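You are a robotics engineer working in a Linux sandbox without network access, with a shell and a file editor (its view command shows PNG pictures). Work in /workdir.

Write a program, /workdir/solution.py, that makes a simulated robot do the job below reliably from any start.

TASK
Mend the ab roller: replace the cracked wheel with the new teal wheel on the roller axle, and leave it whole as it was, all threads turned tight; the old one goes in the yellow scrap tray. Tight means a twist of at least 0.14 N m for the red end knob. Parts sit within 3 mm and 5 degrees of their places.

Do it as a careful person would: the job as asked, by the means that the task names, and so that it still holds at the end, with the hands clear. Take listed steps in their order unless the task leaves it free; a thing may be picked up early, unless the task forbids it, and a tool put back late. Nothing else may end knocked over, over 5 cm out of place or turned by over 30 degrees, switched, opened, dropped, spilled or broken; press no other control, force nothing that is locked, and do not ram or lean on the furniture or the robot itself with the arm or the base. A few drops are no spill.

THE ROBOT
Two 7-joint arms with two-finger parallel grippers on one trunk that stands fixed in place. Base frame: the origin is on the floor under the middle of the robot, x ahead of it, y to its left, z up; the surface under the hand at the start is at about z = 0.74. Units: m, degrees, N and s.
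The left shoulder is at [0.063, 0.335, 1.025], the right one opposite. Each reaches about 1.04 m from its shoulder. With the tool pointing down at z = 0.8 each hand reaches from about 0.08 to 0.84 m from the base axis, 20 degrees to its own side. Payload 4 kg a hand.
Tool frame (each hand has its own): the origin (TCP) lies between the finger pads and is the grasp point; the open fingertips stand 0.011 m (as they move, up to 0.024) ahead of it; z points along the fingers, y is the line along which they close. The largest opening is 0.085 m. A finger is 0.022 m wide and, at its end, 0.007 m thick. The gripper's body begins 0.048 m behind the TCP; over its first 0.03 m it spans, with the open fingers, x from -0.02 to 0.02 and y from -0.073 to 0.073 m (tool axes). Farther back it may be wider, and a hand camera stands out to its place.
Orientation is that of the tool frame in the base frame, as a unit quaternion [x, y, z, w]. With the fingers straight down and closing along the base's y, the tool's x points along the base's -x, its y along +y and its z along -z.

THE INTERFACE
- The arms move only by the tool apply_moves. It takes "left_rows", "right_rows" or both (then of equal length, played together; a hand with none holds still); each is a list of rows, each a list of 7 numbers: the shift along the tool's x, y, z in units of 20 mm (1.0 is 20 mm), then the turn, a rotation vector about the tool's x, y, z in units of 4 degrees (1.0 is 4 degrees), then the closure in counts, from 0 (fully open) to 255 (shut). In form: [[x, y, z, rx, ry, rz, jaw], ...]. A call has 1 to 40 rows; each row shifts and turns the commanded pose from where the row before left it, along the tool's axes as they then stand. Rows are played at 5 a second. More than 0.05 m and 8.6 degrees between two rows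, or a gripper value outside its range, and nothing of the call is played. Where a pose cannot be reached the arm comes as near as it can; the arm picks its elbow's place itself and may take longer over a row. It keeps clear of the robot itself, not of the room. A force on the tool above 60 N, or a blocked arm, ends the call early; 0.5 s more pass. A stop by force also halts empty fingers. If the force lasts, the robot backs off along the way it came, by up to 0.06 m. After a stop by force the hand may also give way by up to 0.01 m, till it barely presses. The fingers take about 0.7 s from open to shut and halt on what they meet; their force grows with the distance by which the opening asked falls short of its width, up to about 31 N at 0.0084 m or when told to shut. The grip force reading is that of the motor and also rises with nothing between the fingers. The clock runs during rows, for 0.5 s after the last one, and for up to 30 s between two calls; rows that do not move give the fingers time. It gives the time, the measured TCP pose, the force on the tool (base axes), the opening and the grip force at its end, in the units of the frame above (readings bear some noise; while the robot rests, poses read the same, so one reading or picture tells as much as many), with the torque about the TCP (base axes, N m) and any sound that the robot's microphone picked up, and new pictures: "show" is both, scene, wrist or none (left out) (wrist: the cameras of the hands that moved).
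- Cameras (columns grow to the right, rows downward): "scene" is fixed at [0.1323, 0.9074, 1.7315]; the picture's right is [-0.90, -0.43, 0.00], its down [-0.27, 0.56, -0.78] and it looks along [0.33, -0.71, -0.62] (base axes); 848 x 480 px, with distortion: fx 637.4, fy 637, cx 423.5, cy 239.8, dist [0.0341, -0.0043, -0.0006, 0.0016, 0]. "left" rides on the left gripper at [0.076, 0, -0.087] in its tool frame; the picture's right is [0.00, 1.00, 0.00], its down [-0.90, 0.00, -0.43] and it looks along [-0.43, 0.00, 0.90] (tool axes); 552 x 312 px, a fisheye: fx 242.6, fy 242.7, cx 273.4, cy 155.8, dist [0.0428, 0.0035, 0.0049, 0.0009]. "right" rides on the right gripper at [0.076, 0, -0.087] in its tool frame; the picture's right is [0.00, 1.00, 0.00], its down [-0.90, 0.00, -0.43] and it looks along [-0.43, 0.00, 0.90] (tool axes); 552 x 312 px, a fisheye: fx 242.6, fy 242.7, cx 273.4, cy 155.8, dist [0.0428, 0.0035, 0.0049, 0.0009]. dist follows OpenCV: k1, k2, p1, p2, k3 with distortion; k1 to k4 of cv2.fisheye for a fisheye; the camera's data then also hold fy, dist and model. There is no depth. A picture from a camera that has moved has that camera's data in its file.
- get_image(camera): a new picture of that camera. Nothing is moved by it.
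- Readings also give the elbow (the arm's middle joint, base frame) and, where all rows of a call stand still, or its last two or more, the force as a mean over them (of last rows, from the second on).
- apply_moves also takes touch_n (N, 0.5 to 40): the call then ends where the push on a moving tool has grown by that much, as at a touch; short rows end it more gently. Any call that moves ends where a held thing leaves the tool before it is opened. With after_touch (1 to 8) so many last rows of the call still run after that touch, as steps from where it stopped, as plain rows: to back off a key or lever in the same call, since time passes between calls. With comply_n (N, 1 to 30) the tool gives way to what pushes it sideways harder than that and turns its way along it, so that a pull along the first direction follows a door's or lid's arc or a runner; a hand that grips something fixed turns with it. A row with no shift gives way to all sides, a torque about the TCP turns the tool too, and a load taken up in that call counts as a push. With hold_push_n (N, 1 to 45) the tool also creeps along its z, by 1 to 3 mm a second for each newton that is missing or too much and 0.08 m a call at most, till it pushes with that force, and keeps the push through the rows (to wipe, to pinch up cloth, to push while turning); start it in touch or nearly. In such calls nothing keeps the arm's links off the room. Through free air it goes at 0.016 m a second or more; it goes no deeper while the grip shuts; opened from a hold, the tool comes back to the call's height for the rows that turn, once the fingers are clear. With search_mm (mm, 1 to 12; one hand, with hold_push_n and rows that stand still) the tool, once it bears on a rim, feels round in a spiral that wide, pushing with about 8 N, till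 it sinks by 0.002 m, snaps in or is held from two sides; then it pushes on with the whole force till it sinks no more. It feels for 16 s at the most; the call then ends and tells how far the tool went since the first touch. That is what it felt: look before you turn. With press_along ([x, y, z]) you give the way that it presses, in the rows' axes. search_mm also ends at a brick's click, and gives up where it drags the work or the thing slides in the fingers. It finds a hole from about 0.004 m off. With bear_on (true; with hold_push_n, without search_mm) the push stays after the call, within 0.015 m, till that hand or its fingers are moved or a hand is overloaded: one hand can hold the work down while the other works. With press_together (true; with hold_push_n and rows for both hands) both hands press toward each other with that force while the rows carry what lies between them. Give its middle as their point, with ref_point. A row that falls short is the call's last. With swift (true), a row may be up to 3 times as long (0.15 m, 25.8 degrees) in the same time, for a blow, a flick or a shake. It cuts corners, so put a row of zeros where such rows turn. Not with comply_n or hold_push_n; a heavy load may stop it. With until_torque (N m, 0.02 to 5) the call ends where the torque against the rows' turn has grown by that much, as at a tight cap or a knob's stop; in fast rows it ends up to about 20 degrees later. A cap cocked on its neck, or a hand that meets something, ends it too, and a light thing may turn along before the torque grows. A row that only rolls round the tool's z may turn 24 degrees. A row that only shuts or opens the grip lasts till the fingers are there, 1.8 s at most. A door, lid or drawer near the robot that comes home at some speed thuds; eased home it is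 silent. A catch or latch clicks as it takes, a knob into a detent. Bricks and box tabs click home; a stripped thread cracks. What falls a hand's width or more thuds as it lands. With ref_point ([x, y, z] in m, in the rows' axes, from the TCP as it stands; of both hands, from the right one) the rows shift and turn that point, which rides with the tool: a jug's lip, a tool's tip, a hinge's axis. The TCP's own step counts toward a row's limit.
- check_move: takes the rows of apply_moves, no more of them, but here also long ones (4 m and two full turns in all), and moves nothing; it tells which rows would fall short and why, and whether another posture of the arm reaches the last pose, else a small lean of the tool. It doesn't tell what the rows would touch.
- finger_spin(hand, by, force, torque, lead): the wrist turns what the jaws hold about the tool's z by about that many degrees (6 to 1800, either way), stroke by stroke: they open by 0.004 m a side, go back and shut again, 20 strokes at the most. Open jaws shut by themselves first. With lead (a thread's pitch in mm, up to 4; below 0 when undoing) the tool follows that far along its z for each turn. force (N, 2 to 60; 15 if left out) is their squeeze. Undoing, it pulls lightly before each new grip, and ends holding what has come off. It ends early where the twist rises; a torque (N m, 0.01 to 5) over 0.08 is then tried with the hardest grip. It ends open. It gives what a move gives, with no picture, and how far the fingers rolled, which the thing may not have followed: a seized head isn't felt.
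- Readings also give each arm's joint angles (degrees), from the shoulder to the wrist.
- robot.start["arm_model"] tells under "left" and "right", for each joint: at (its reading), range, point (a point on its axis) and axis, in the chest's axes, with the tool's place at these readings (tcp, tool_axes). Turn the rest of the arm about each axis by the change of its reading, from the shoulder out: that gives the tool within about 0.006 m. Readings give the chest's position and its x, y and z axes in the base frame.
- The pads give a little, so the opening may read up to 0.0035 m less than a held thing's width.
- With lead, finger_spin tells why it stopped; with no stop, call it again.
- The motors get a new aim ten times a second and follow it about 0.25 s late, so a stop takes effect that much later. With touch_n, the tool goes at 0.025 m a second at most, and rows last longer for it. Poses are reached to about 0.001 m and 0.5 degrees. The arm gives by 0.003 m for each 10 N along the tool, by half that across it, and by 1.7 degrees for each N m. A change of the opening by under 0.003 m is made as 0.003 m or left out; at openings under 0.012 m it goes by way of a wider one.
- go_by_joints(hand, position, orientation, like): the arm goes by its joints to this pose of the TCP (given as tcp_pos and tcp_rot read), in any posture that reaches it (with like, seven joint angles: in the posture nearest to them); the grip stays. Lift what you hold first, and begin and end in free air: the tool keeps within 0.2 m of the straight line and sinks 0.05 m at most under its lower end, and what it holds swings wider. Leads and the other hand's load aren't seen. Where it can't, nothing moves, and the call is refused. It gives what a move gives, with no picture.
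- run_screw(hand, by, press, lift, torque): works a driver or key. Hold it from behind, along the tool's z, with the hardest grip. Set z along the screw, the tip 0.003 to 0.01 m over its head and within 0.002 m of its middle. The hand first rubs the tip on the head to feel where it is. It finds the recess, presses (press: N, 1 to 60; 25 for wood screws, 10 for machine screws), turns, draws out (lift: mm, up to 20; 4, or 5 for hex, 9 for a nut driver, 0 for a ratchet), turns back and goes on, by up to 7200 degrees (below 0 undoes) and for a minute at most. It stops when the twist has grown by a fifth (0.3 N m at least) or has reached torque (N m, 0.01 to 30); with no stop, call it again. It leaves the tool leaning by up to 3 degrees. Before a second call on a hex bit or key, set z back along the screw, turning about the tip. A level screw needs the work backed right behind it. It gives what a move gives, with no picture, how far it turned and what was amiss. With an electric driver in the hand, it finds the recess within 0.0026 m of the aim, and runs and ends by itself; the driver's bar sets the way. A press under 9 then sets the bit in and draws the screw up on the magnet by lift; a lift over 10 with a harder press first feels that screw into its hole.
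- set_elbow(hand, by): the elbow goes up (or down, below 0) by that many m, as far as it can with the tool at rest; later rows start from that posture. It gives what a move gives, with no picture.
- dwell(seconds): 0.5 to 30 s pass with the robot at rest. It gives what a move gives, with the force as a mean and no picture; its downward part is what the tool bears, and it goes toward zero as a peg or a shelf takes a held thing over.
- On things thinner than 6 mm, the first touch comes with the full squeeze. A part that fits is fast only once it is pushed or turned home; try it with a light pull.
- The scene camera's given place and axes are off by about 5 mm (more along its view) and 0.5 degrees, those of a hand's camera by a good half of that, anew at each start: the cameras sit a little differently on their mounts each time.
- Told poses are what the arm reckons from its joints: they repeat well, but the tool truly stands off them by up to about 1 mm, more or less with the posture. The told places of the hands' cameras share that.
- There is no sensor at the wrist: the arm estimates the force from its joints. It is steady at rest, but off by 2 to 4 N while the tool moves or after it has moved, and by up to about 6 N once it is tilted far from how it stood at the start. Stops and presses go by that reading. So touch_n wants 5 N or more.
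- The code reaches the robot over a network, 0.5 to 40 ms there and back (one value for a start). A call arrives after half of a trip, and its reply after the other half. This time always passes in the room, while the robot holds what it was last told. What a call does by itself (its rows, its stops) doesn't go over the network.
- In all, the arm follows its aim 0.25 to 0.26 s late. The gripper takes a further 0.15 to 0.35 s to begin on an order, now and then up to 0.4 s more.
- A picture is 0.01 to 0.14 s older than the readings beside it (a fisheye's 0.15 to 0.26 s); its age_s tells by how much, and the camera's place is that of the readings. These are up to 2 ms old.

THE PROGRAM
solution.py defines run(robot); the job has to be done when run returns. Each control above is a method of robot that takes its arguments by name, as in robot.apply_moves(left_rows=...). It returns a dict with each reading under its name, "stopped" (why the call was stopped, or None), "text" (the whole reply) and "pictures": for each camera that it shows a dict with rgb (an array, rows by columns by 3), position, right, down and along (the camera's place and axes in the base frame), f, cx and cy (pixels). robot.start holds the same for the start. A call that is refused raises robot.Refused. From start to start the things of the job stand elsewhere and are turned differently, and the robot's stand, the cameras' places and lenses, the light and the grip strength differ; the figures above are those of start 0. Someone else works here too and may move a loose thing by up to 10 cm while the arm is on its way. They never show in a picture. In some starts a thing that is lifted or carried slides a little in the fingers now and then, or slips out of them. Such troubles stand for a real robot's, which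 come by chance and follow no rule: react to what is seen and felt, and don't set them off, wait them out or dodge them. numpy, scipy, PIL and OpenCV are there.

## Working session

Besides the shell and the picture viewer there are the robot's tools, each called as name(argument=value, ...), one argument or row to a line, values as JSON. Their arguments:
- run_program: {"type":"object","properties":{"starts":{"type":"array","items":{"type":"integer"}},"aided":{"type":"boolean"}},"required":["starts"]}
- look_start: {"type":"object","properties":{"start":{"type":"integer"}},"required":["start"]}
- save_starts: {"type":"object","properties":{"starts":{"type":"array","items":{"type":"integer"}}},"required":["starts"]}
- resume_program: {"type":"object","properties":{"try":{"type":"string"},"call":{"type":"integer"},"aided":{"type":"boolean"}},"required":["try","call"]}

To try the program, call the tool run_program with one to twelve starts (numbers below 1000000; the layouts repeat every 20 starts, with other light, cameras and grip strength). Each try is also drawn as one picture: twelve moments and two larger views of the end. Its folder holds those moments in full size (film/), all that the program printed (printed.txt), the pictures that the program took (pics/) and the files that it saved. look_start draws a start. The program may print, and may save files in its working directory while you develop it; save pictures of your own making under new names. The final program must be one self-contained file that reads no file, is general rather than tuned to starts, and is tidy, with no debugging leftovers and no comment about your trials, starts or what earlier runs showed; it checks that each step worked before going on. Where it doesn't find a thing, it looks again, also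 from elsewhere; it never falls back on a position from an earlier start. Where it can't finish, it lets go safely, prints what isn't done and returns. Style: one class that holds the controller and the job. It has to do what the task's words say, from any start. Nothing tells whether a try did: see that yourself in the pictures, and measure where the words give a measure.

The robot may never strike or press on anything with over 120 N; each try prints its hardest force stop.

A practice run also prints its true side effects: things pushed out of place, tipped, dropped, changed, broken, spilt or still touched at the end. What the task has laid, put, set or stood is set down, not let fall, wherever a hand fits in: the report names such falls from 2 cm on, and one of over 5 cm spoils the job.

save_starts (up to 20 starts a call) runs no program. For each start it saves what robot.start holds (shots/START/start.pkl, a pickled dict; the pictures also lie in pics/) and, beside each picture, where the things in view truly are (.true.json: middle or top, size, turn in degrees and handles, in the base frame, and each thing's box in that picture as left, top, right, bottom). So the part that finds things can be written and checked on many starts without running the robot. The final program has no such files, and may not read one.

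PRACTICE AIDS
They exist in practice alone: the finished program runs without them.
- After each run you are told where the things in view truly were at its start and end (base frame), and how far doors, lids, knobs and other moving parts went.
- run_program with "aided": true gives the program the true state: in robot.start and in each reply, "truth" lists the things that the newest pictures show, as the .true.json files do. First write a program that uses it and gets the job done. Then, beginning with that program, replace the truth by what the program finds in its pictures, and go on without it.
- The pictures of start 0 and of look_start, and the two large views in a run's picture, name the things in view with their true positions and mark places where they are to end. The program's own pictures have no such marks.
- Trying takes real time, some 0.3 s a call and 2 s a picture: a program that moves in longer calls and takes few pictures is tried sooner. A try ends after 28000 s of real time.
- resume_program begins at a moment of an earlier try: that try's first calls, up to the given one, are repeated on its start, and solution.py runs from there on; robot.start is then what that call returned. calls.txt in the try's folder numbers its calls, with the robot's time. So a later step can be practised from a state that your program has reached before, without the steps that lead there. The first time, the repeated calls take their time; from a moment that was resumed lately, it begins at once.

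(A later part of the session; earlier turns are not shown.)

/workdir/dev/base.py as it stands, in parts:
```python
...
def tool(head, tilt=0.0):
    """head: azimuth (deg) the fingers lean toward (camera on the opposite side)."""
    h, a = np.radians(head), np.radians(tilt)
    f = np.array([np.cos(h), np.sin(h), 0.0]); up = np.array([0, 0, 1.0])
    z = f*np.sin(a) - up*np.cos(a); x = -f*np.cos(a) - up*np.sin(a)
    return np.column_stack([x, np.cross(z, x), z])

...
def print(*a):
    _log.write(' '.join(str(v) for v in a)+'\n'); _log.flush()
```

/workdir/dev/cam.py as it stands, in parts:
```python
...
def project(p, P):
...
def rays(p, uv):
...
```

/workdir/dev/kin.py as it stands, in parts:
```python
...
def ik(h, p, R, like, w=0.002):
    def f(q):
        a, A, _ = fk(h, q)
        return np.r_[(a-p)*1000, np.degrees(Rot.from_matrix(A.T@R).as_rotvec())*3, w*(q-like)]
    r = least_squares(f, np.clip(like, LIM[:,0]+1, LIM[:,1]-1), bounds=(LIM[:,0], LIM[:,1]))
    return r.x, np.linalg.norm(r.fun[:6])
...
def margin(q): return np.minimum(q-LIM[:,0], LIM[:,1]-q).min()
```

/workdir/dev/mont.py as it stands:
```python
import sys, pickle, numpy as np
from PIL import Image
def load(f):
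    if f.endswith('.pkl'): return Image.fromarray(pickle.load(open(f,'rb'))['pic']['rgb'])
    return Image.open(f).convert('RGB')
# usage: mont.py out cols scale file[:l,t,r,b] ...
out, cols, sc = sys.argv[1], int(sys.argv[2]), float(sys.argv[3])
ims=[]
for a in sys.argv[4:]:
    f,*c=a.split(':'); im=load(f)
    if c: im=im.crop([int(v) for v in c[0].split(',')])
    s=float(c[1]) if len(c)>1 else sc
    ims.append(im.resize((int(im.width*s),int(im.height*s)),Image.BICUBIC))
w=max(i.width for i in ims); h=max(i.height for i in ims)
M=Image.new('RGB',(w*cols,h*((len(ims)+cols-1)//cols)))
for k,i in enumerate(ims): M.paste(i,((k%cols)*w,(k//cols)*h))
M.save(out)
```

View /tmp/m.png

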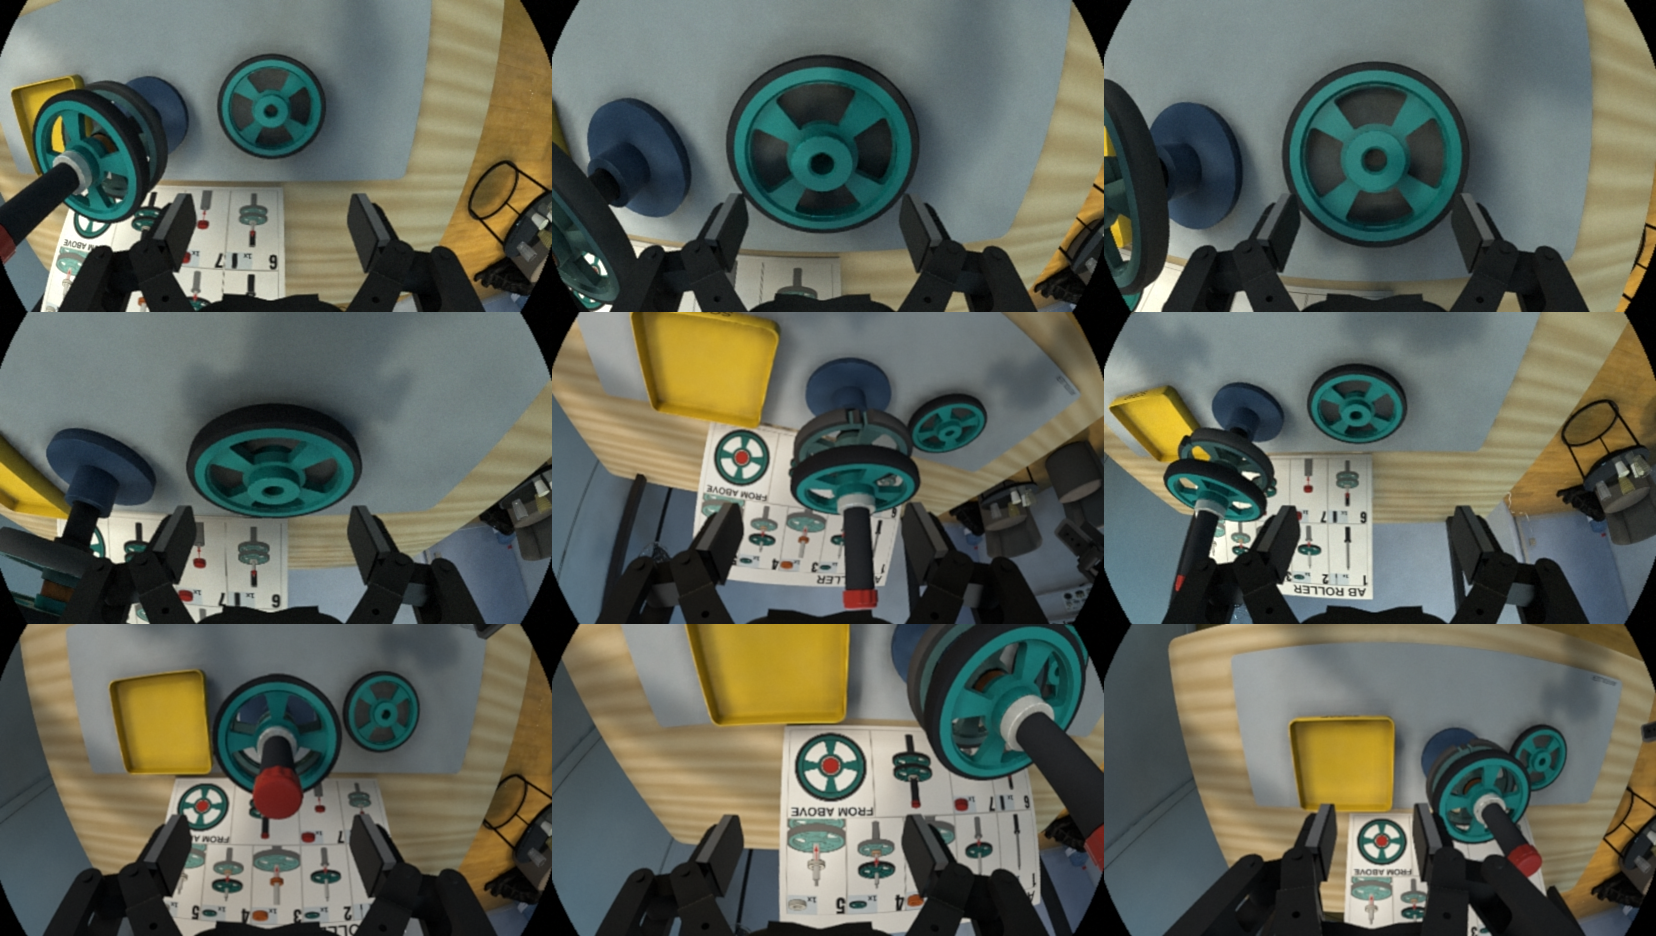

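```bash
cd /workdir; python3 dev/mont.py /tmp/m.png 4 0.9 runs/004_start16/{g,c,w,s}{a,b,c,d}.pkl; cat dev/e3.py; python3 dev/mont.py /tmp/m2.png 3 1.0 runs/009_start7/{h0,h1,side0,side1,side2}.pkl runs/004_start16/p{0,1}.pkl runs/003_start16/k{0,20}.pkl
```

```text
def run(robot):
    b = B(robot); b.jaw['right'] = 255; h = 'right'
    A = np.array([0.54, -0.02, 0])
    b.go('left', A+[-0.04, 0.16, 1.03], tool(-40, 45))
    b.go(h, [0.38, -0.10, 1.09], tool(-10))
    b.go(h, [0.38, -0.10, 0.79], tool(-10))
    b.go(h, [0.38, -0.10, 0.765], step=0.004, touch_n=6)
    b.grip(h, 100); b.pic(h, 'p0')
    b.go(h, [0.38, -0.10, 0.82]); tr(b.pic(h, 'p1'), 'knob')
    b.go(h, [0.45, -0.2, 1.1])
    rep = b.up(robot.go_by_joints(hand=h, position=[0.5, -0.2, 1.1], orientation=quat(tool(90, 40)), like=[10, 20, 0, 90, 40, 60, -110])); print(short(rep), rep['right_joint angles'])
    R = tool(90, 40)
    def take(name, z, w, zfoot, spot, k):
        b.grip(h, 60)
        p = tcp_for(A+Z*z, R, w)
        b.go(h, p+[0, -0.06, 0.06], R)
        b.go(h, p+[0, 0, 0.012], R, step=0.02); b.go(h, p, R, step=0.005, touch_n=6)
        b.pic(h, f'{k}a'); b.grip(h, 255); b.pic(h, f'{k}b'); tr(b.pic('left', f'{k}bl'), name)
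        up = 1.034-zfoot+0.015
        b.go(h, p+Z*up/2, R, step=0.01, touch_n=10); rep = b.pic('left'); tr(rep, name); tr(rep, 'axle')
        b.go(h, p+Z*up, R, step=0.01, touch_n=10)
        print(short(robot.dwell(seconds=0.5)))
        b.pic(h, f'{k}c'); tr(b.pic('left', f'{k}cl'), name)
        q = p+np.array([*spot, 0])-A
        b.go(h, q+Z*up, R)
        b.go(h, q+Z*(0.748-zfoot+0.012), R)
        b.go(h, q+Z*(0.748-zfoot-0.006), R, step=0.004, touch_n=6)
        b.grip(h, 60); b.go(h, b.pose(h)[0]+[0, -0.02, 0.06], R); tr(b.pic(h, f'{k}d'), name)
        b.go(h, [*b.pose(h)[0][:2], 1.05], R)
    take('grip', 0.99, 0.03, 0.938, (0.37, -0.18), 'g')
    take('collar', 0.9275, 0.042, 0.926, (0.37, -0.29), 'c')
    take('teal', 0.916, 0.042, 0.892, (0.38, -0.415), 'w')
    take('spacer', 0.8795, 0.038, 0.878, (0.55, -0.39), 's')
```

View /tmp/m.png

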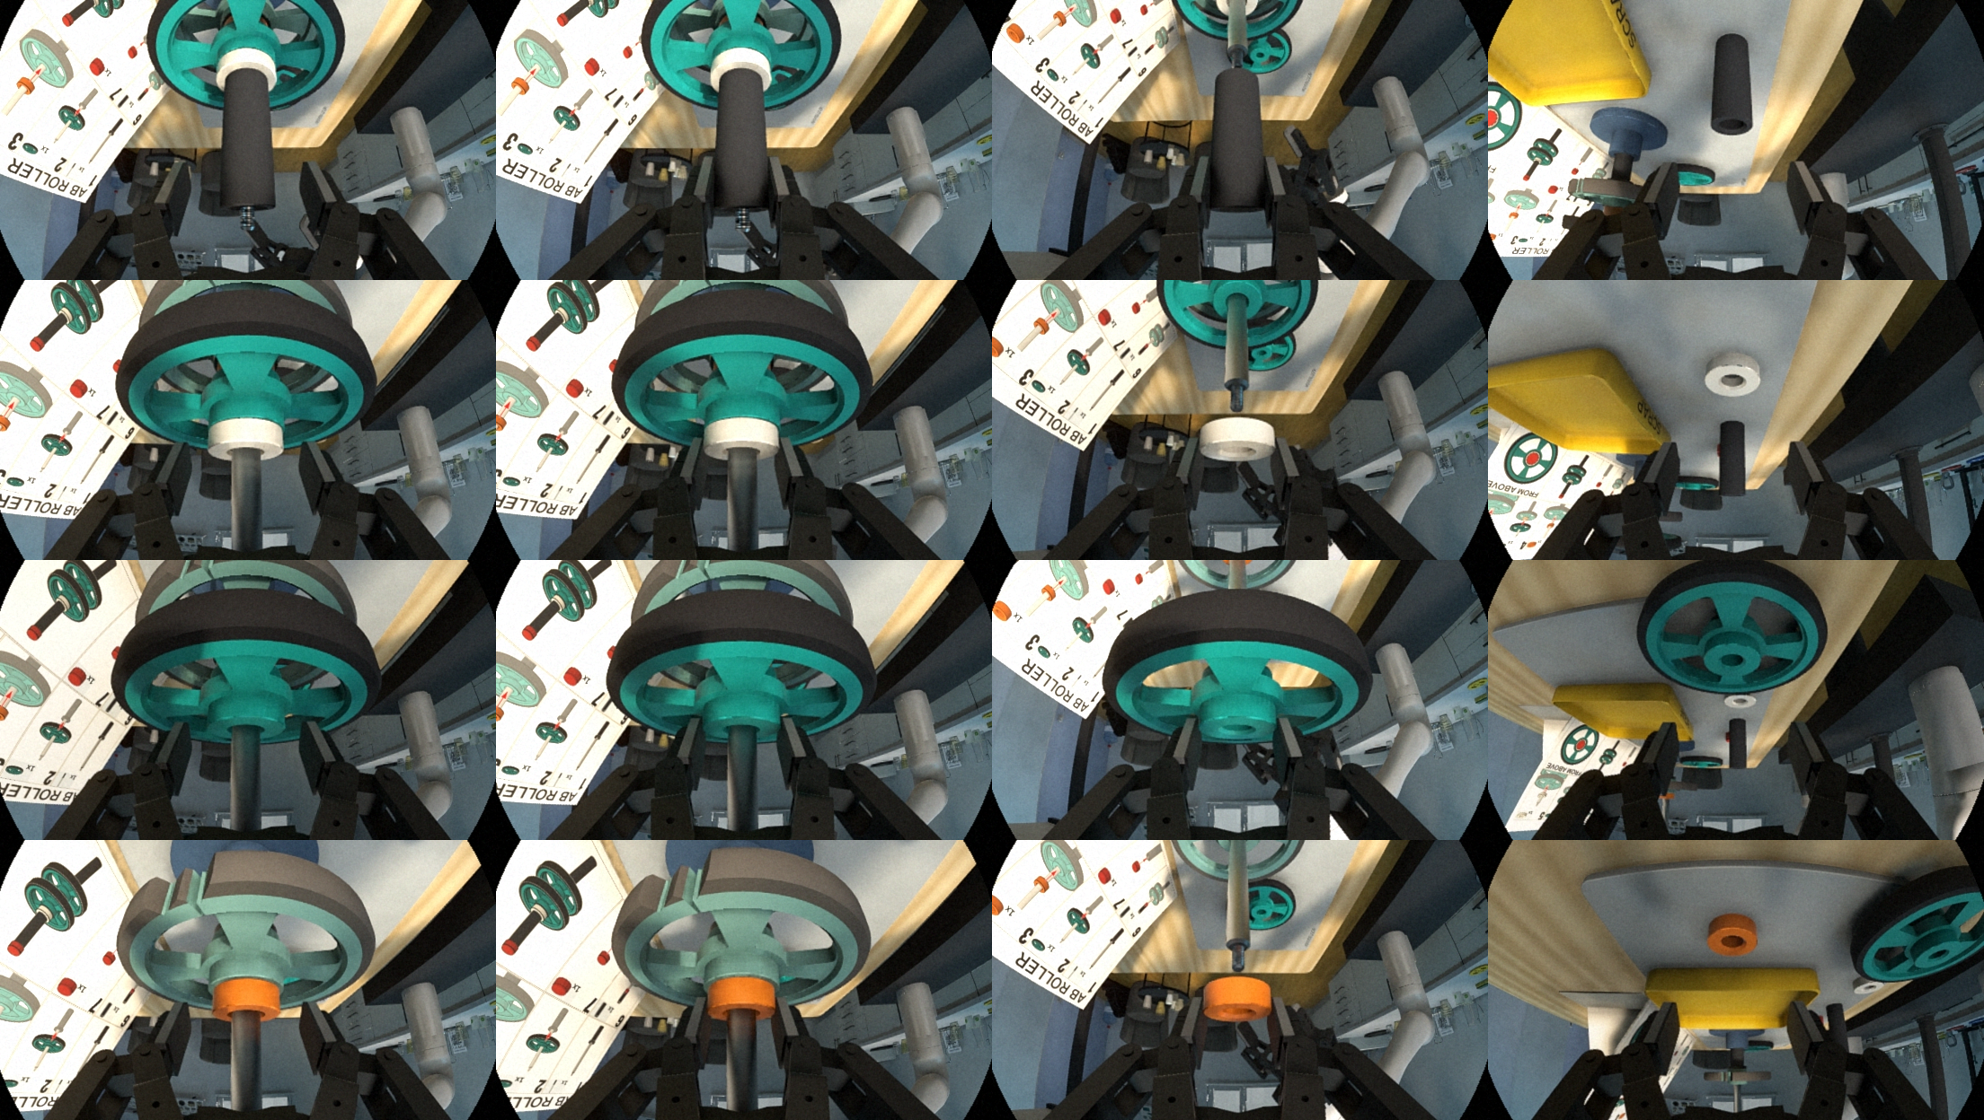

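View /tmp/m2.png

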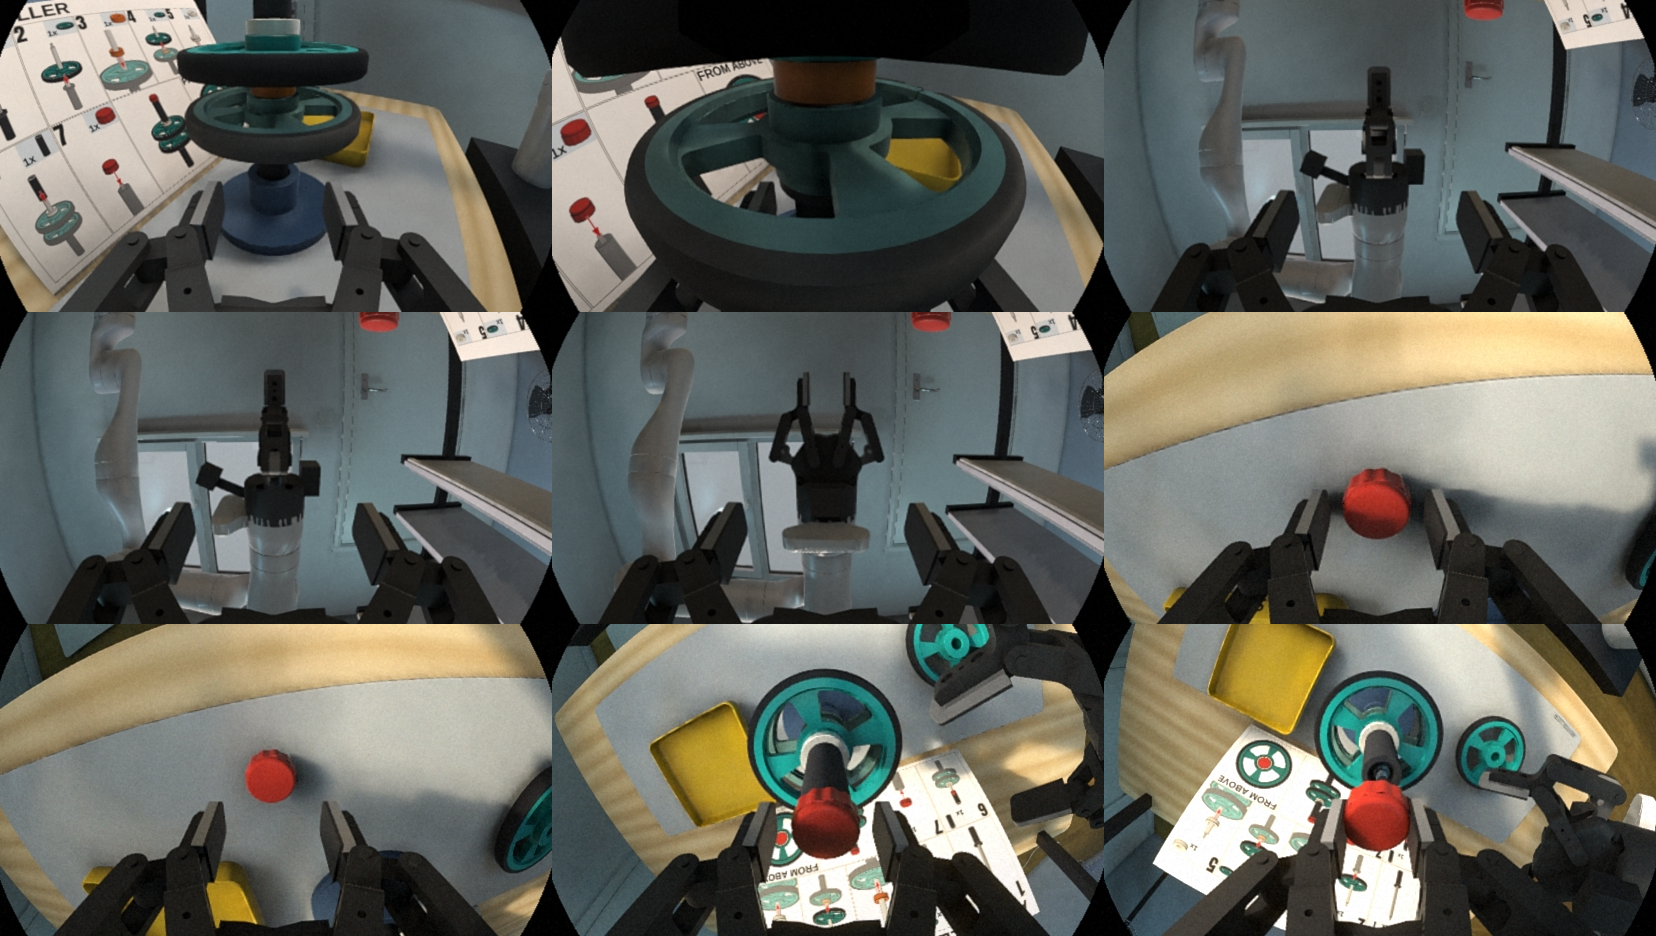

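```bash
cd /workdir; cat dev/e6.py | head -50; cat > /tmp/h.py <<'E'
import sys; sys.path.insert(0,'/workdir/dev')
import json, glob, numpy as np
from kin import *
src=open('/workdir/dev/base.py').read().split('class B')[0]; exec(src)
L={}
for s in range(20):
    T={}
    for f in glob.glob(f'/workdir/shots/{s}/pics/*.true.json'):
        for t in json.load(open(f))['things']:
            c=t.get('centre') or t.get('top'); T[(t['name'],round(c[2],2))]=c
    A=np.array(T[('red end knob',1.03)])[:2]; W=np.array([v for k,v in T.items() if k[0]=='teal wheel' and k[1]<.8][0])[:2]
    L[s]=(A,W); o=W-A
    cl=[]
    for head in (-105,-90,-75,-60):
        d=-np.array([np.cos(np.radians(head)),np.sin(np.radians(head))])
        r=np.clip(o@d,.095,.25); cl.append(round(np.linalg.norm(o-r*d),3))
    print(s,A,np.round(o,3),cl,[k for k in T if 'crack' in k[0]])
import pickle; pickle.dump(L,open('/workdir/dev/layouts.pkl','wb'))
for A in [(.49,-.12),(.49,.03),(.54,.08),(.64,-.07),(.59,.03)]:
  for head in (-105,-90,-75):
    R=tool(head+180,-85); q=np.array([-10,60,-20,130,60,-70,20.]); out=[]
    for back,z in [(0,.817),(.12,.83),(.12,.92),(.12,1.0),(.12,1.1),(.12,1.18)]:
        p=np.array([*A,z])-R[:,2]*(.01+back)
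        q,e=ik('left',p,R,q); out.append(f'{e:.1f}/{margin(q):.0f}')
    print(A,head,out,np.round(q))
E
python3 /tmp/h.py; grep -v TURN runs/009_start7/log.txt | cut -c1-420 | head -20
```

```text
def run(robot):
    b = B(robot); h = 'right'
    A = np.array([t['centre'] for t in robot.start['truth'] if 'knob' in t['name']][0])*[1, 1, 0]
    b.jaw[h] = 100
    b.go(h, A+Z*1.08, tool(-20))
    b.go(h, A+Z*1.046, tool(-20), step=0.01)
    def yaws():
        return [(t['name'][-4:], t['yaw']) for t in b.pic('right')['truth'] if any(k in t['name'] for k in ('axle', 'knob', 'collar'))]
    def turn(deg, n, thr):
        R0 = b.pose(h)[1]; T0 = b.last['right_wrist_torque'][2]
        rep = b.up(robot.apply_moves(right_rows=[[0, 0, 0, 0, 0, deg/n/4, 255]]*n, **({'until_torque': thr} if thr else {})))
        print('TURN', deg, n, 'thr', thr, 'went %.1f' % np.degrees(Rot.from_matrix(R0.T@b.pose(h)[1]).as_rotvec()[2]), 'Tz', T0, rep['right_wrist_torque'][2], (rep['stopped'] or '')[:90], yaws())
    b.grip(h, 255)
    for thr in (0.06, 0.12, 0.16, 0.2, 0.25, 0.32):
        turn(20, 10, thr)
        b.grip(h, 125); b.grip(h, 255)
    turn(48, 2, None)
    b.grip(h, 125); b.grip(h, 255)
    for thr in (0.08, 0.14, 0.2, 0.3):
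        turn(-20, 10, thr)
        b.grip(h, 125); b.grip(h, 255)
    turn(-48, 2, None)
    turn(-20, 10, 0.04)
    b.grip(h, 100)
0 [0.59 0.03] [-0.012  0.191] [np.float64(0.061), np.float64(0.012), np.float64(0.038), np.float64(0.085)] [('cracked wheel', 0.86)]
1 [ 0.49 -0.07] [0.016 0.28 ] [np.float64(0.062), np.float64(0.034), np.float64(0.089), np.float64(0.154)] [('cracked wheel', 0.86)]
2 [0.54 0.03] [0.02  0.234] [np.float64(0.041), np.float64(0.02), np.float64(0.08), np.float64(0.134)] [('cracked wheel', 0.86)]
3 [0.54 0.08] [-0.023  0.231] [np.float64(0.082), np.float64(0.023), np.float64(0.038), np.float64(0.096)] [('cracked wheel', 0.86)]
4 [ 0.49 -0.12] [-0.076  0.225] [np.float64(0.132), np.float64(0.076), np.float64(0.015), np.float64(0.047)] [('cracked wheel', 0.86)]
5 [0.59 0.03] [-0.056  0.193] [np.float64(0.104), np.float64(0.056), np.float64(0.004), np.float64(0.048)] [('cracked wheel', 0.86)]
6 [ 0.64 -0.02] [0.019 0.305] [np.float64(0.078), np.float64(0.058), np.float64(0.105), np.float64(0.169)] [('cracked wheel', 0.86)]
7 [ 0.49 -0.07] [0.012 0.29 ] [np.float64(0.072), np.float64(0.042), np.float64(0.091), np.float64(0.155)] [('cracked wheel', 0.86)]
8 [ 0.49 -0.02] [-0.014  0.3  ] [np.float64(0.098), np.float64(0.052), np.float64(0.077), np.float64(0.139)] [('cracked wheel', 0.86)]
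9 [0.49 0.03] [-0.064  0.237] [np.float64(0.123), np.float64(0.064), np.float64(0.0), np.float64(0.063)] [('cracked wheel', 0.86)]
10 [0.49 0.03] [0.032 0.175] [np.float64(0.014), np.float64(0.032), np.float64(0.076), np.float64(0.115)] [('cracked wheel', 0.86)]
11 [ 0.59 -0.07] [-0.071  0.276] [np.float64(0.14), np.float64(0.076), np.float64(0.035), np.float64(0.08)] [('cracked wheel', 0.86)]
12 [ 0.64 -0.07] [-0.093  0.184] [np.float64(0.137), np.float64(0.093), np.float64(0.042), np.float64(0.011)] [('cracked wheel', 0.86)]
13 [ 0.49 -0.07] [-0.025  0.187] [np.float64(0.073), np.float64(0.025), np.float64(0.024), np.float64(0.072)] [('cracked wheel', 0.86)]
14 [ 0.49 -0.07] [-0.099  0.188] [np.float64(0.144), np.float64(0.099), np.float64(0.047), np.float64(0.008)] [('cracked wheel', 0.86)]
15 [ 0.49 -0.07] [0.003 0.276] [np.float64(0.071), np.float64(0.026), np.float64(0.076), np.float64(0.141)] [('cracked wheel', 0.86)]
16 [ 0.54 -0.02] [-0.052  0.228] [np.float64(0.109), np.float64(0.052), np.float64(0.009), np.float64(0.069)] [('cracked wheel', 0.86)]
17 [ 0.54 -0.02] [-0.014  0.165] [np.float64(0.056), np.float64(0.014), np.float64(0.029), np.float64(0.07)] [('cracked wheel', 0.86)]
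18 [ 0.49 -0.12] [0.015 0.3  ] [np.float64(0.077), np.float64(0.052), np.float64(0.099), np.float64(0.163)] [('cracked wheel', 0.86)]
19 [ 0.54 -0.02] [0.021 0.27 ] [np.float64(0.052), np.float64(0.029), np.float64(0.09), np.float64(0.153)] [('cracked wheel', 0.86)]
(0.49, -0.12) -105 ['0.0/37', '0.0/28', '0.0/26', '0.0/25', '0.0/22', '0.0/20'] [  0.  39.  -4.  77. 102. -97. -63.]
(0.49, -0.12) -90 ['0.0/47', '0.0/41', '0.0/36', '0.0/35', '0.0/38', '0.0/37'] [ -8.  26. -14. 101.  96. -80. -54.]
(0.49, -0.12) -75 ['0.0/33', '0.0/21', '0.0/16', '0.0/14', '0.0/18', '0.0/25'] [-18.  15. -27. 120.  81. -65. -44.]
(0.49, 0.03) -105 ['0.0/26', '0.0/16', '0.0/13', '0.0/10', '0.0/6', '0.0/3'] [ -12.   40.    2.   74.  106. -114.  -61.]
(0.49, 0.03) -90 ['0.0/38', '0.0/29', '0.0/26', '0.0/23', '0.0/19', '0.0/16'] [ -19.   27.   -1.   97.  105. -101.  -53.]
(0.49, 0.03) -75 ['0.0/28', '0.0/24', '0.0/19', '0.0/18', '0.0/21', '0.0/28'] [-27.  15.  -8. 117.  99. -89. -47.]
(0.54, 0.08) -105 ['0.0/19', '0.0/7', '0.0/5', '0.0/3', '0.0/0', '0.0/0'] [ -18.   49.   -3.   57.  107. -117.  -70.]
(0.54, 0.08) -90 ['0.0/31', '0.0/21', '0.0/19', '0.0/16', '0.0/13', '0.0/10'] [ -20.   35.    2.   84.  104. -107.  -58.]
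(0.54, 0.08) -75 ['0.0/37', '0.0/33', '0.0/31', '0.0/29', '0.0/26', '0.0/23'] [-27.  22.  -3. 106. 101. -94. -51.]
(0.64, -0.07) -105 ['0.0/23', '0.0/13', '0.0/12', '0.0/12', '0.0/10', '0.0/10'] [  -2.   64.    2.   23.   93. -107.  -91.]
(0.64, -0.07) -90 ['0.0/39', '0.0/30', '0.0/29', '0.0/29', '0.0/27', '0.0/26'] [ -5.  43.  -2.  68.  97. -91. -69.]
(0.64, -0.07) -75 ['0.0/50', '0.0/44', '0.0/44', '0.0/43', '0.0/46', '0.0/46'] [-12.  30. -14.  94.  92. -71. -57.]
(0.59, 0.03) -105 ['0.0/19', '0.0/8', '0.0/7', '0.0/5', '0.0/3', '0.0/2'] [ -10.   55.    2.   44.   98. -115.  -78.]
(0.59, 0.03) -90 ['0.0/33', '0.0/24', '0.0/22', '0.0/20', '0.0/18', '0.0/16'] [ -15.   39.    0.   76.  101. -101.  -63.]
(0.59, 0.03) -75 ['0.0/44', '0.0/37', '0.0/36', '0.0/35', '0.0/33', '0.0/32'] [-22.  26.  -7. 101.  97. -85. -54.]
go right [ 0.4  -0.15  1.1 ] err [ 0.5 -0.3 -0.9] ang 0.16 F [-0.3, 2.4, -1.8] T [-0.4, -0.14, 0.02] w 0.0853 stop None J [77.1, 15.3, 65.6, 87.2, -13.9, 86.6, 168.4]
{'stopped': None, 't': 12.5, 'tcp_pos': [0.3999, 0.03, 1.1703], 'tcp_rot': [0.542, 0.543, -0.454, 0.453], 'ft_force': [2.9, 1.4, -0.2], 'wrist_torque': [0.1, -0.08, -0.11], 'width': 0.0853, 'gripper_force': 0.0} [122.6, -33.5, 102.2, 118.7, -63.6, 50.7, -59.3]
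grip right 140 w 0.0381 gf 0.1 F [0.6, 2.2, -1.7] T [-0.34, 0.07, -0.01] None
go right [ 0.4  -0.15  1.1 ] err [-0.1  0.4 -0.7] ang 0.41 F [0.6, 1.4, -0.8] T [-0.29, -0.03, -0.11] w 0.0381 stop None J [85.8, 27.1, 90.8, 87.3, -26.9, 92.9, 94.0]
go right [ 0.42 -0.2   1.1 ] err [ 0.  -0.7  0.7] ang 0.41 F [1.0, 1.9, -1.3] T [-0.28, 0.21, 0.0] w 0.0381 stop None J [71.4, 15.7, 69.4, 87.4, -15.1, 87.1, 158.0]
{'stopped': None, 't': 27.6, 'tcp_pos': [0.4396, 0.0385, 0.9275], 'tcp_rot': [0.623, -0.395, 0.569, 0.364], 'ft_force': [1.6, 3.0, -0.1], 'wrist_torque': [0.12, -0.31, -0.32], 'width': 0.0853, 'gripper_force': 0.1} [-14.4, 61.0, -22.1, 141.4, 60.3, -76.4, 26.7] [0.414, 0.427, 1.2311]
go left [0.4395 0.0383 0.8475] err [ 0.4 -0.4 -0.6] ang 0.43 F [-0.2, 2.2, -0.1] T [0.16, -0.29, -0.11] w 0.0551 stop None J [-13.6, 76.4, -18.6, 135.4, 64.2, -79.7, 35.4]
go left [0.4563 0.0022 0.824 ] err [0.3 0.3 0.2] ang 0.40 F [0.8, 2.2, 1.0] T [0.36, -0.12, -0.21] w 0.0551 stop None J [-8.3, 78.5, -20.9, 130.2, 58.8, -78.6, 34.1]
go left [ 0.4858 -0.061   0.8179] err [ 0.6 -0.1  0.2] ang 0.40 F [0.8, 3.6, -0.2] T [0.11, -0.23, -0.23] w 0.0551 stop None J [-1.2, 78.6, -26.3, 122.2, 50.3, -74.2, 30.8]
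grip left 255 w 0.0296 gf 39.3 F [0.8, 4.0, -0.3] T [0.09, -0.33, -0.13] None
    TRUE roller axle [0.49, -0.07, 0.894] yaw -87.0 tilt 0 [0.753, 1.034]
[0.4721, 0.346, 1.1081]
go right [ 0.49 -0.07  1.08] err [ 0.5 -0.1  0. ] ang 0.46 F [1.8, 1.5, -0.8] T [-0.4, 0.15, -0.07] w 0.052 stop None J [62.4, 34.6, 61.7, 66.8, -29.7, 94.4, 151.7]
go right [ 0.49  -0.07   1.046] err [-0.4  0.3 -0.3] ang 0.55 F [-0.1, 1.6, -2.5] T [-0.26, 0.07, -0.02] w 0.052 stop None J [63.3, 34.7, 60.4, 73.0, -30.0, 88.1, 153.4]
grip right 255 w 0.0326 gf 38.8 F [-0.3, 1.5, -2.2] T [-0.3, 0.07, 0.0] None
grip right 100 w 0.0517 gf 0.1 F [0.1, 0.7, -2.1] T [-0.21, 0.13, -0.03] None
```

```bash
cd /workdir; cat > /tmp/s.py <<'E'
import sys; sys.path.insert(0,'/workdir/dev')
from cam import *
st=pickle.load(open('/workdir/shots/0/start.pkl','rb')); p=st['pictures']['scene']
def hit(uv,z):
    d=rays(p,uv); o=np.array(p['position']); return o+d*(z-o[2])/d[2]
a=hit([72,397],.74); print(a, hit([330,145],.74))
for z in (1.1,1.2,1.25,1.3,1.35): print(z,project(p,[a[0],a[1],z]), hit([20,175],z), hit([340,15],z))
E
python3 /tmp/s.py; python3 dev/mont.py /tmp/m.png 4 0.55 $(for s in 0 1 2 3 4 5 6 7 8 9 10 11 12 13 14 15; do ls shots/$s/pics/*scene.png; done)
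```

```text
[1.06194159 0.49923376 0.74      ] [ 1.12371507 -0.51664502  0.74      ]
1.1 [ -8.4153045  250.19680925] [1.20823286 0.33299869 1.1       ] [ 1.12258263 -0.63113494  1.1       ]
1.2 [-38.17330654 196.61425064] [1.03785552 0.42395693 1.2       ] [ 0.96576828 -0.38750312  1.2       ]
1.25 [-54.73532446 166.9343523 ] [0.95266686 0.46943605 1.25      ] [ 0.8873611  -0.26568721  1.25      ]
1.3 [-72.59972892 135.02433347] [0.86747819 0.51491518 1.3       ] [ 0.80895392 -0.1438713   1.3       ]
1.35 [-91.92931712 100.60813901] [0.78228952 0.5603943  1.35      ] [ 0.73054675 -0.02205539  1.35      ]
```

View /tmp/m.png

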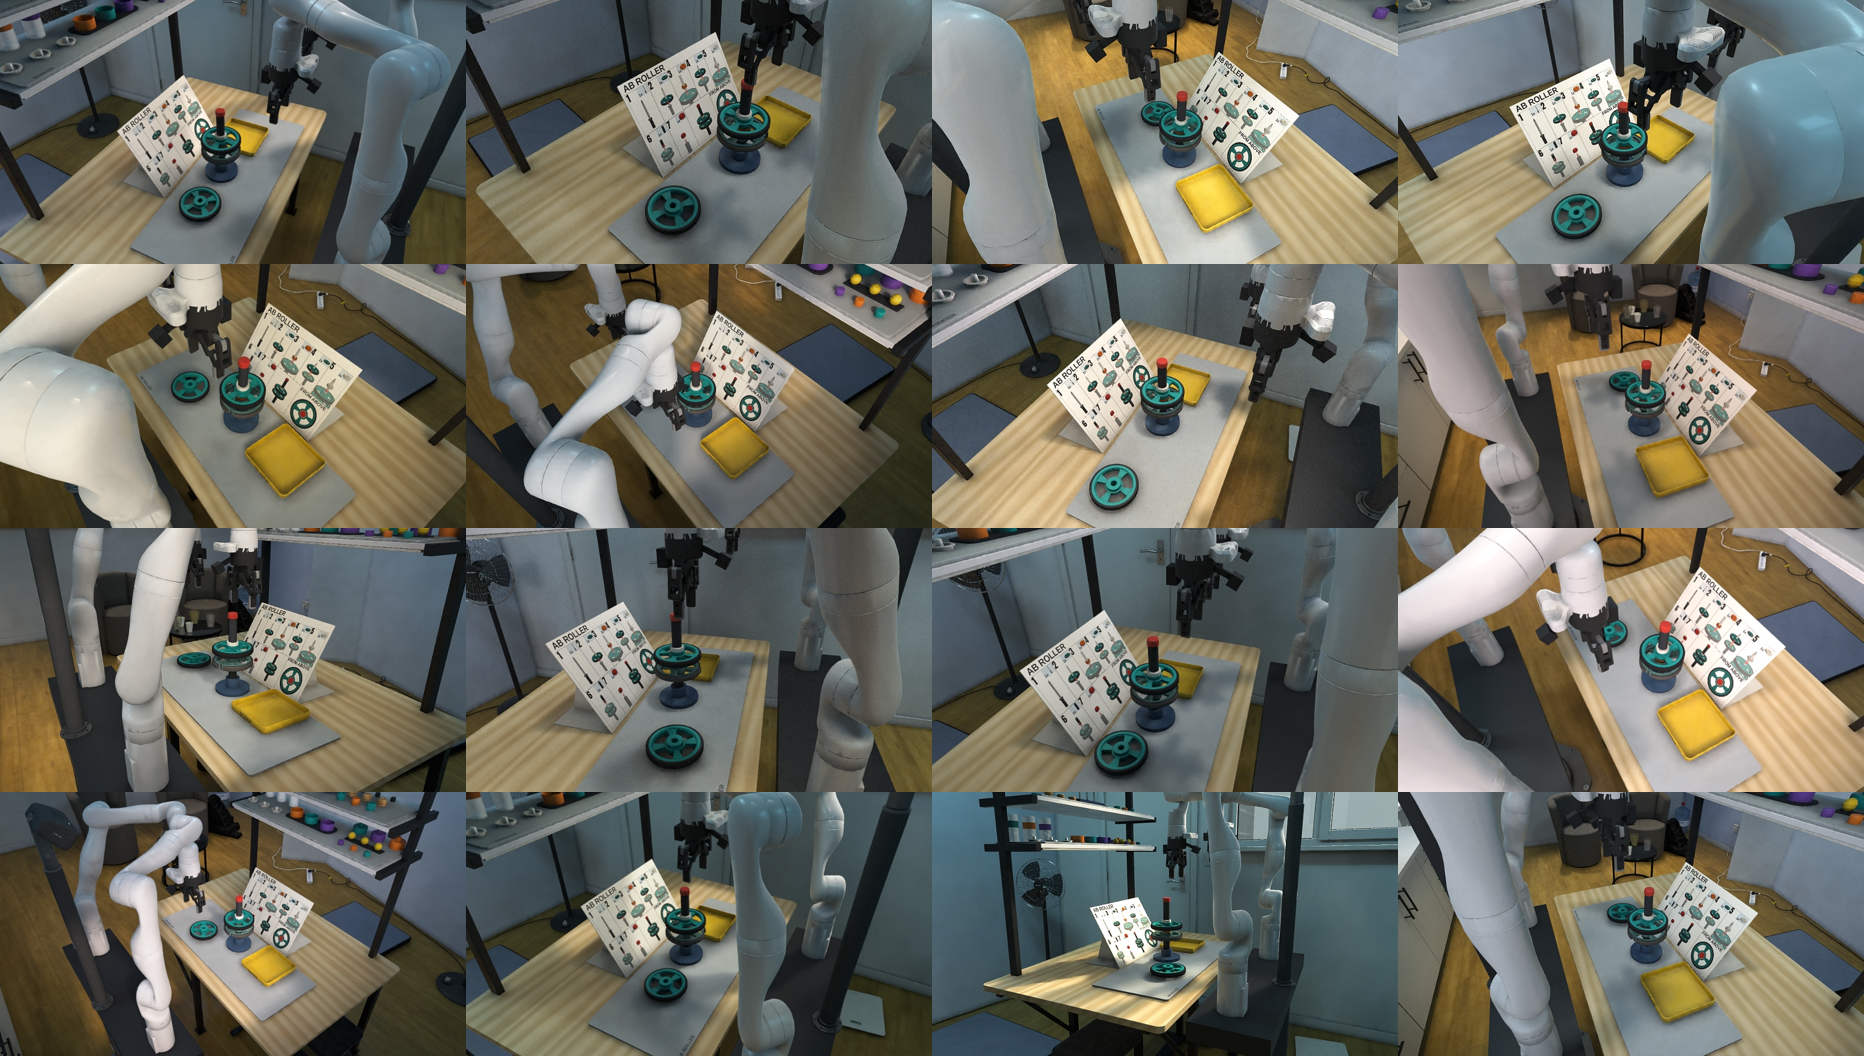

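```bash
cd /workdir; df -h . | tail -1; cat dev/e5.py | head -60; ls runs/009_start7/pics | head; cat runs/009_start7/calls.txt | head -5; python3 - <<'E'
import pickle
st=pickle.load(open('/workdir/shots/0/start.pkl','rb'))
print(st.keys()); print({k:v for k,v in st['pictures']['left'].items() if k!='rgb'}); print(st['arm_model']['right'])
E
```

```text
/dev/vda        252G  1.6G   80G   2% /
def run(robot):
    b = B(robot); h = 'right'
    A = np.array([0.64, -0.02, 0])
    b.go('left', [0.45, 0.2, 1.15], tool(-10, 20))
    b.go('left', A+[-0.04, 0.12, 1.0], tool(-60, 55))
    f = A[:2]-[0.06, -0.33]; f /= np.linalg.norm(f); side = np.array([f[1], -f[0], 0])
    def R(lean, head=-40): return Rot.from_rotvec(side*np.radians(lean)).as_matrix()@tool(head)
    b.grip(h, 100)
    b.go(h, [0.5, -0.1, 1.12], R(8))
    b.go(h, A+Z*1.08, R(8))
    z = 1.045
    b.go(h, A+Z*z, R(2), step=0.01)
    b.pic(h, 'k0'); tr(b.pic('left', 'k0l'), 'knob')
    for i in range(6):
        rep = b.up(robot.finger_spin(hand=h, by=-720, force=20, lead=-1.0))
        print(short(rep), rep['right_joint angles'])
        tr(b.pic('left'), 'knob')
        if rep['stopped']: break
        z += 0.002; b.jaw[h] = 110
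        b.go(h, A+Z*z, R(2), step=0.01)
    b.jaw[h] = 255
    p0, R0 = b.pose(h); print(p0)
    lean = Rot.from_rotvec(side*np.radians(5)).as_matrix()
    b.go(h, p0+Z*0.02, lean@R0, step=0.005); tr(b.pic('left', 'k1l'), 'knob'); b.pic(h, 'k1')
    for off in ([0, 0, 0], [0.002, 0, 0], [0, 0.003, 0], [0, 0, 0]):
        b.go(h, A+off+Z*(p0[2]+0.008), Rot.from_rotvec(side*np.radians(1.5)).as_matrix()@R0, step=0.005)
        print('OFFSET', off)
        b.go(h, A+off+Z*(p0[2]-0.015), R0, step=0.003, touch_n=5); tr(b.pic('left'), 'knob')
        rep = b.up(robot.apply_moves(right_rows=[[0,0,0,0,0,0,255]]*3, hold_push_n=8, search_mm=4)); print(short(rep)); tr(b.pic('left'), 'knob')
        if off != [0, 0, 0] or not hasattr(b, 'once'):
            b.once = 1
            b.go(h, b.pose(h)[0]+Z*0.008, step=0.004)
    for i in range(7):
        rep = b.up(robot.finger_spin(hand=h, by=720, force=20, lead=1.0, torque=0.2))
        print(short(rep), rep['right_joint angles']); 
        tr(b.pic('left', f'm{i}'), 'knob')
        if rep['stopped']: break
    print(rep['text'][-600:])
    b.jaw[h] = 60
    b.go(h, A+Z*1.08, R(8)); tr(b.pic('left', 'end'), '')
000_left.json
000_left.png
000_right.json
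000_right.png
000_scene.json
000_scene.png
004_left.json
004_left.png
006_left.json
006_left.png
1 1.7 s apply_moves
2 12.5 s go_by_joints
3 12.5 s get_image
4 14.1 s apply_moves
5 14.1 s get_image
dict_keys(['stopped', 'text', 't', 'left_tcp_pos', 'left_tcp_rot', 'left_ft_force', 'left_wrist_torque', 'left_width', 'left_gripper_force', 'left_joint angles', 'left_elbow', 'right_tcp_pos', 'right_tcp_rot', 'right_ft_force', 'right_wrist_torque', 'right_width', 'right_gripper_force', 'right_joint angles', 'right_elbow', 'chest position', 'chest axes', 'pictures', 'arm_model'])
{'position': array([0.2712, 0.1453, 1.2727]), 'right': array([3.e-04, 1.e+00, 9.e-04]), 'down': array([ 9.019e-01, -7.000e-04,  4.320e-01]), 'along': array([ 4.320e-01,  7.000e-04, -9.019e-01]), 'f': 242.6, 'cx': 273.4, 'cy': 155.8, 'fy': 242.7, 'dist': array([0.0428, 0.0035, 0.0049, 0.0009]), 'model': 'fisheye', 'age_s': 0.202}
{'at': [35.81, 9.48, -1.26, 69.47, 0.19, 101.07, 143.04], 'range': [[-175.0, 175.0], [-126.0, 126.0], [-175.0, 175.0], [2.0, 145.0], [-175.0, 175.0], [-117.0, 117.0], [-175.0, 175.0]], 'point': [[0.06, -0.33, -0.1284], [0.0631, -0.3344, 0.0], [0.095, -0.3193, 0.2075], [0.1192, -0.2939, 0.415], [0.2787, -0.1657, 0.455], [0.3616, -0.103, 0.4754], [0.3615, -0.1028, 0.3079]], 'axis': [[0.0, 0.0, 1.0], [-0.5851, 0.811, 0.0], [-0.1335, -0.0963, -0.9864], [-0.6025, 0.7981, 0.0036], [-0.7837, -0.5908, -0.1918], [-0.602, 0.7985, 0.0004], [0.0005, -0.0001, 1.0]], 'slides': [False, False, False, False, False, False, False], 'tcp': [0.3614, -0.1028, 0.1659], 'tool_axes': [[-1.0, -0.0009, 0.0005], [-0.0009, 1.0, 0.0001], [-0.0005, 0.0001, -1.0]]}
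```

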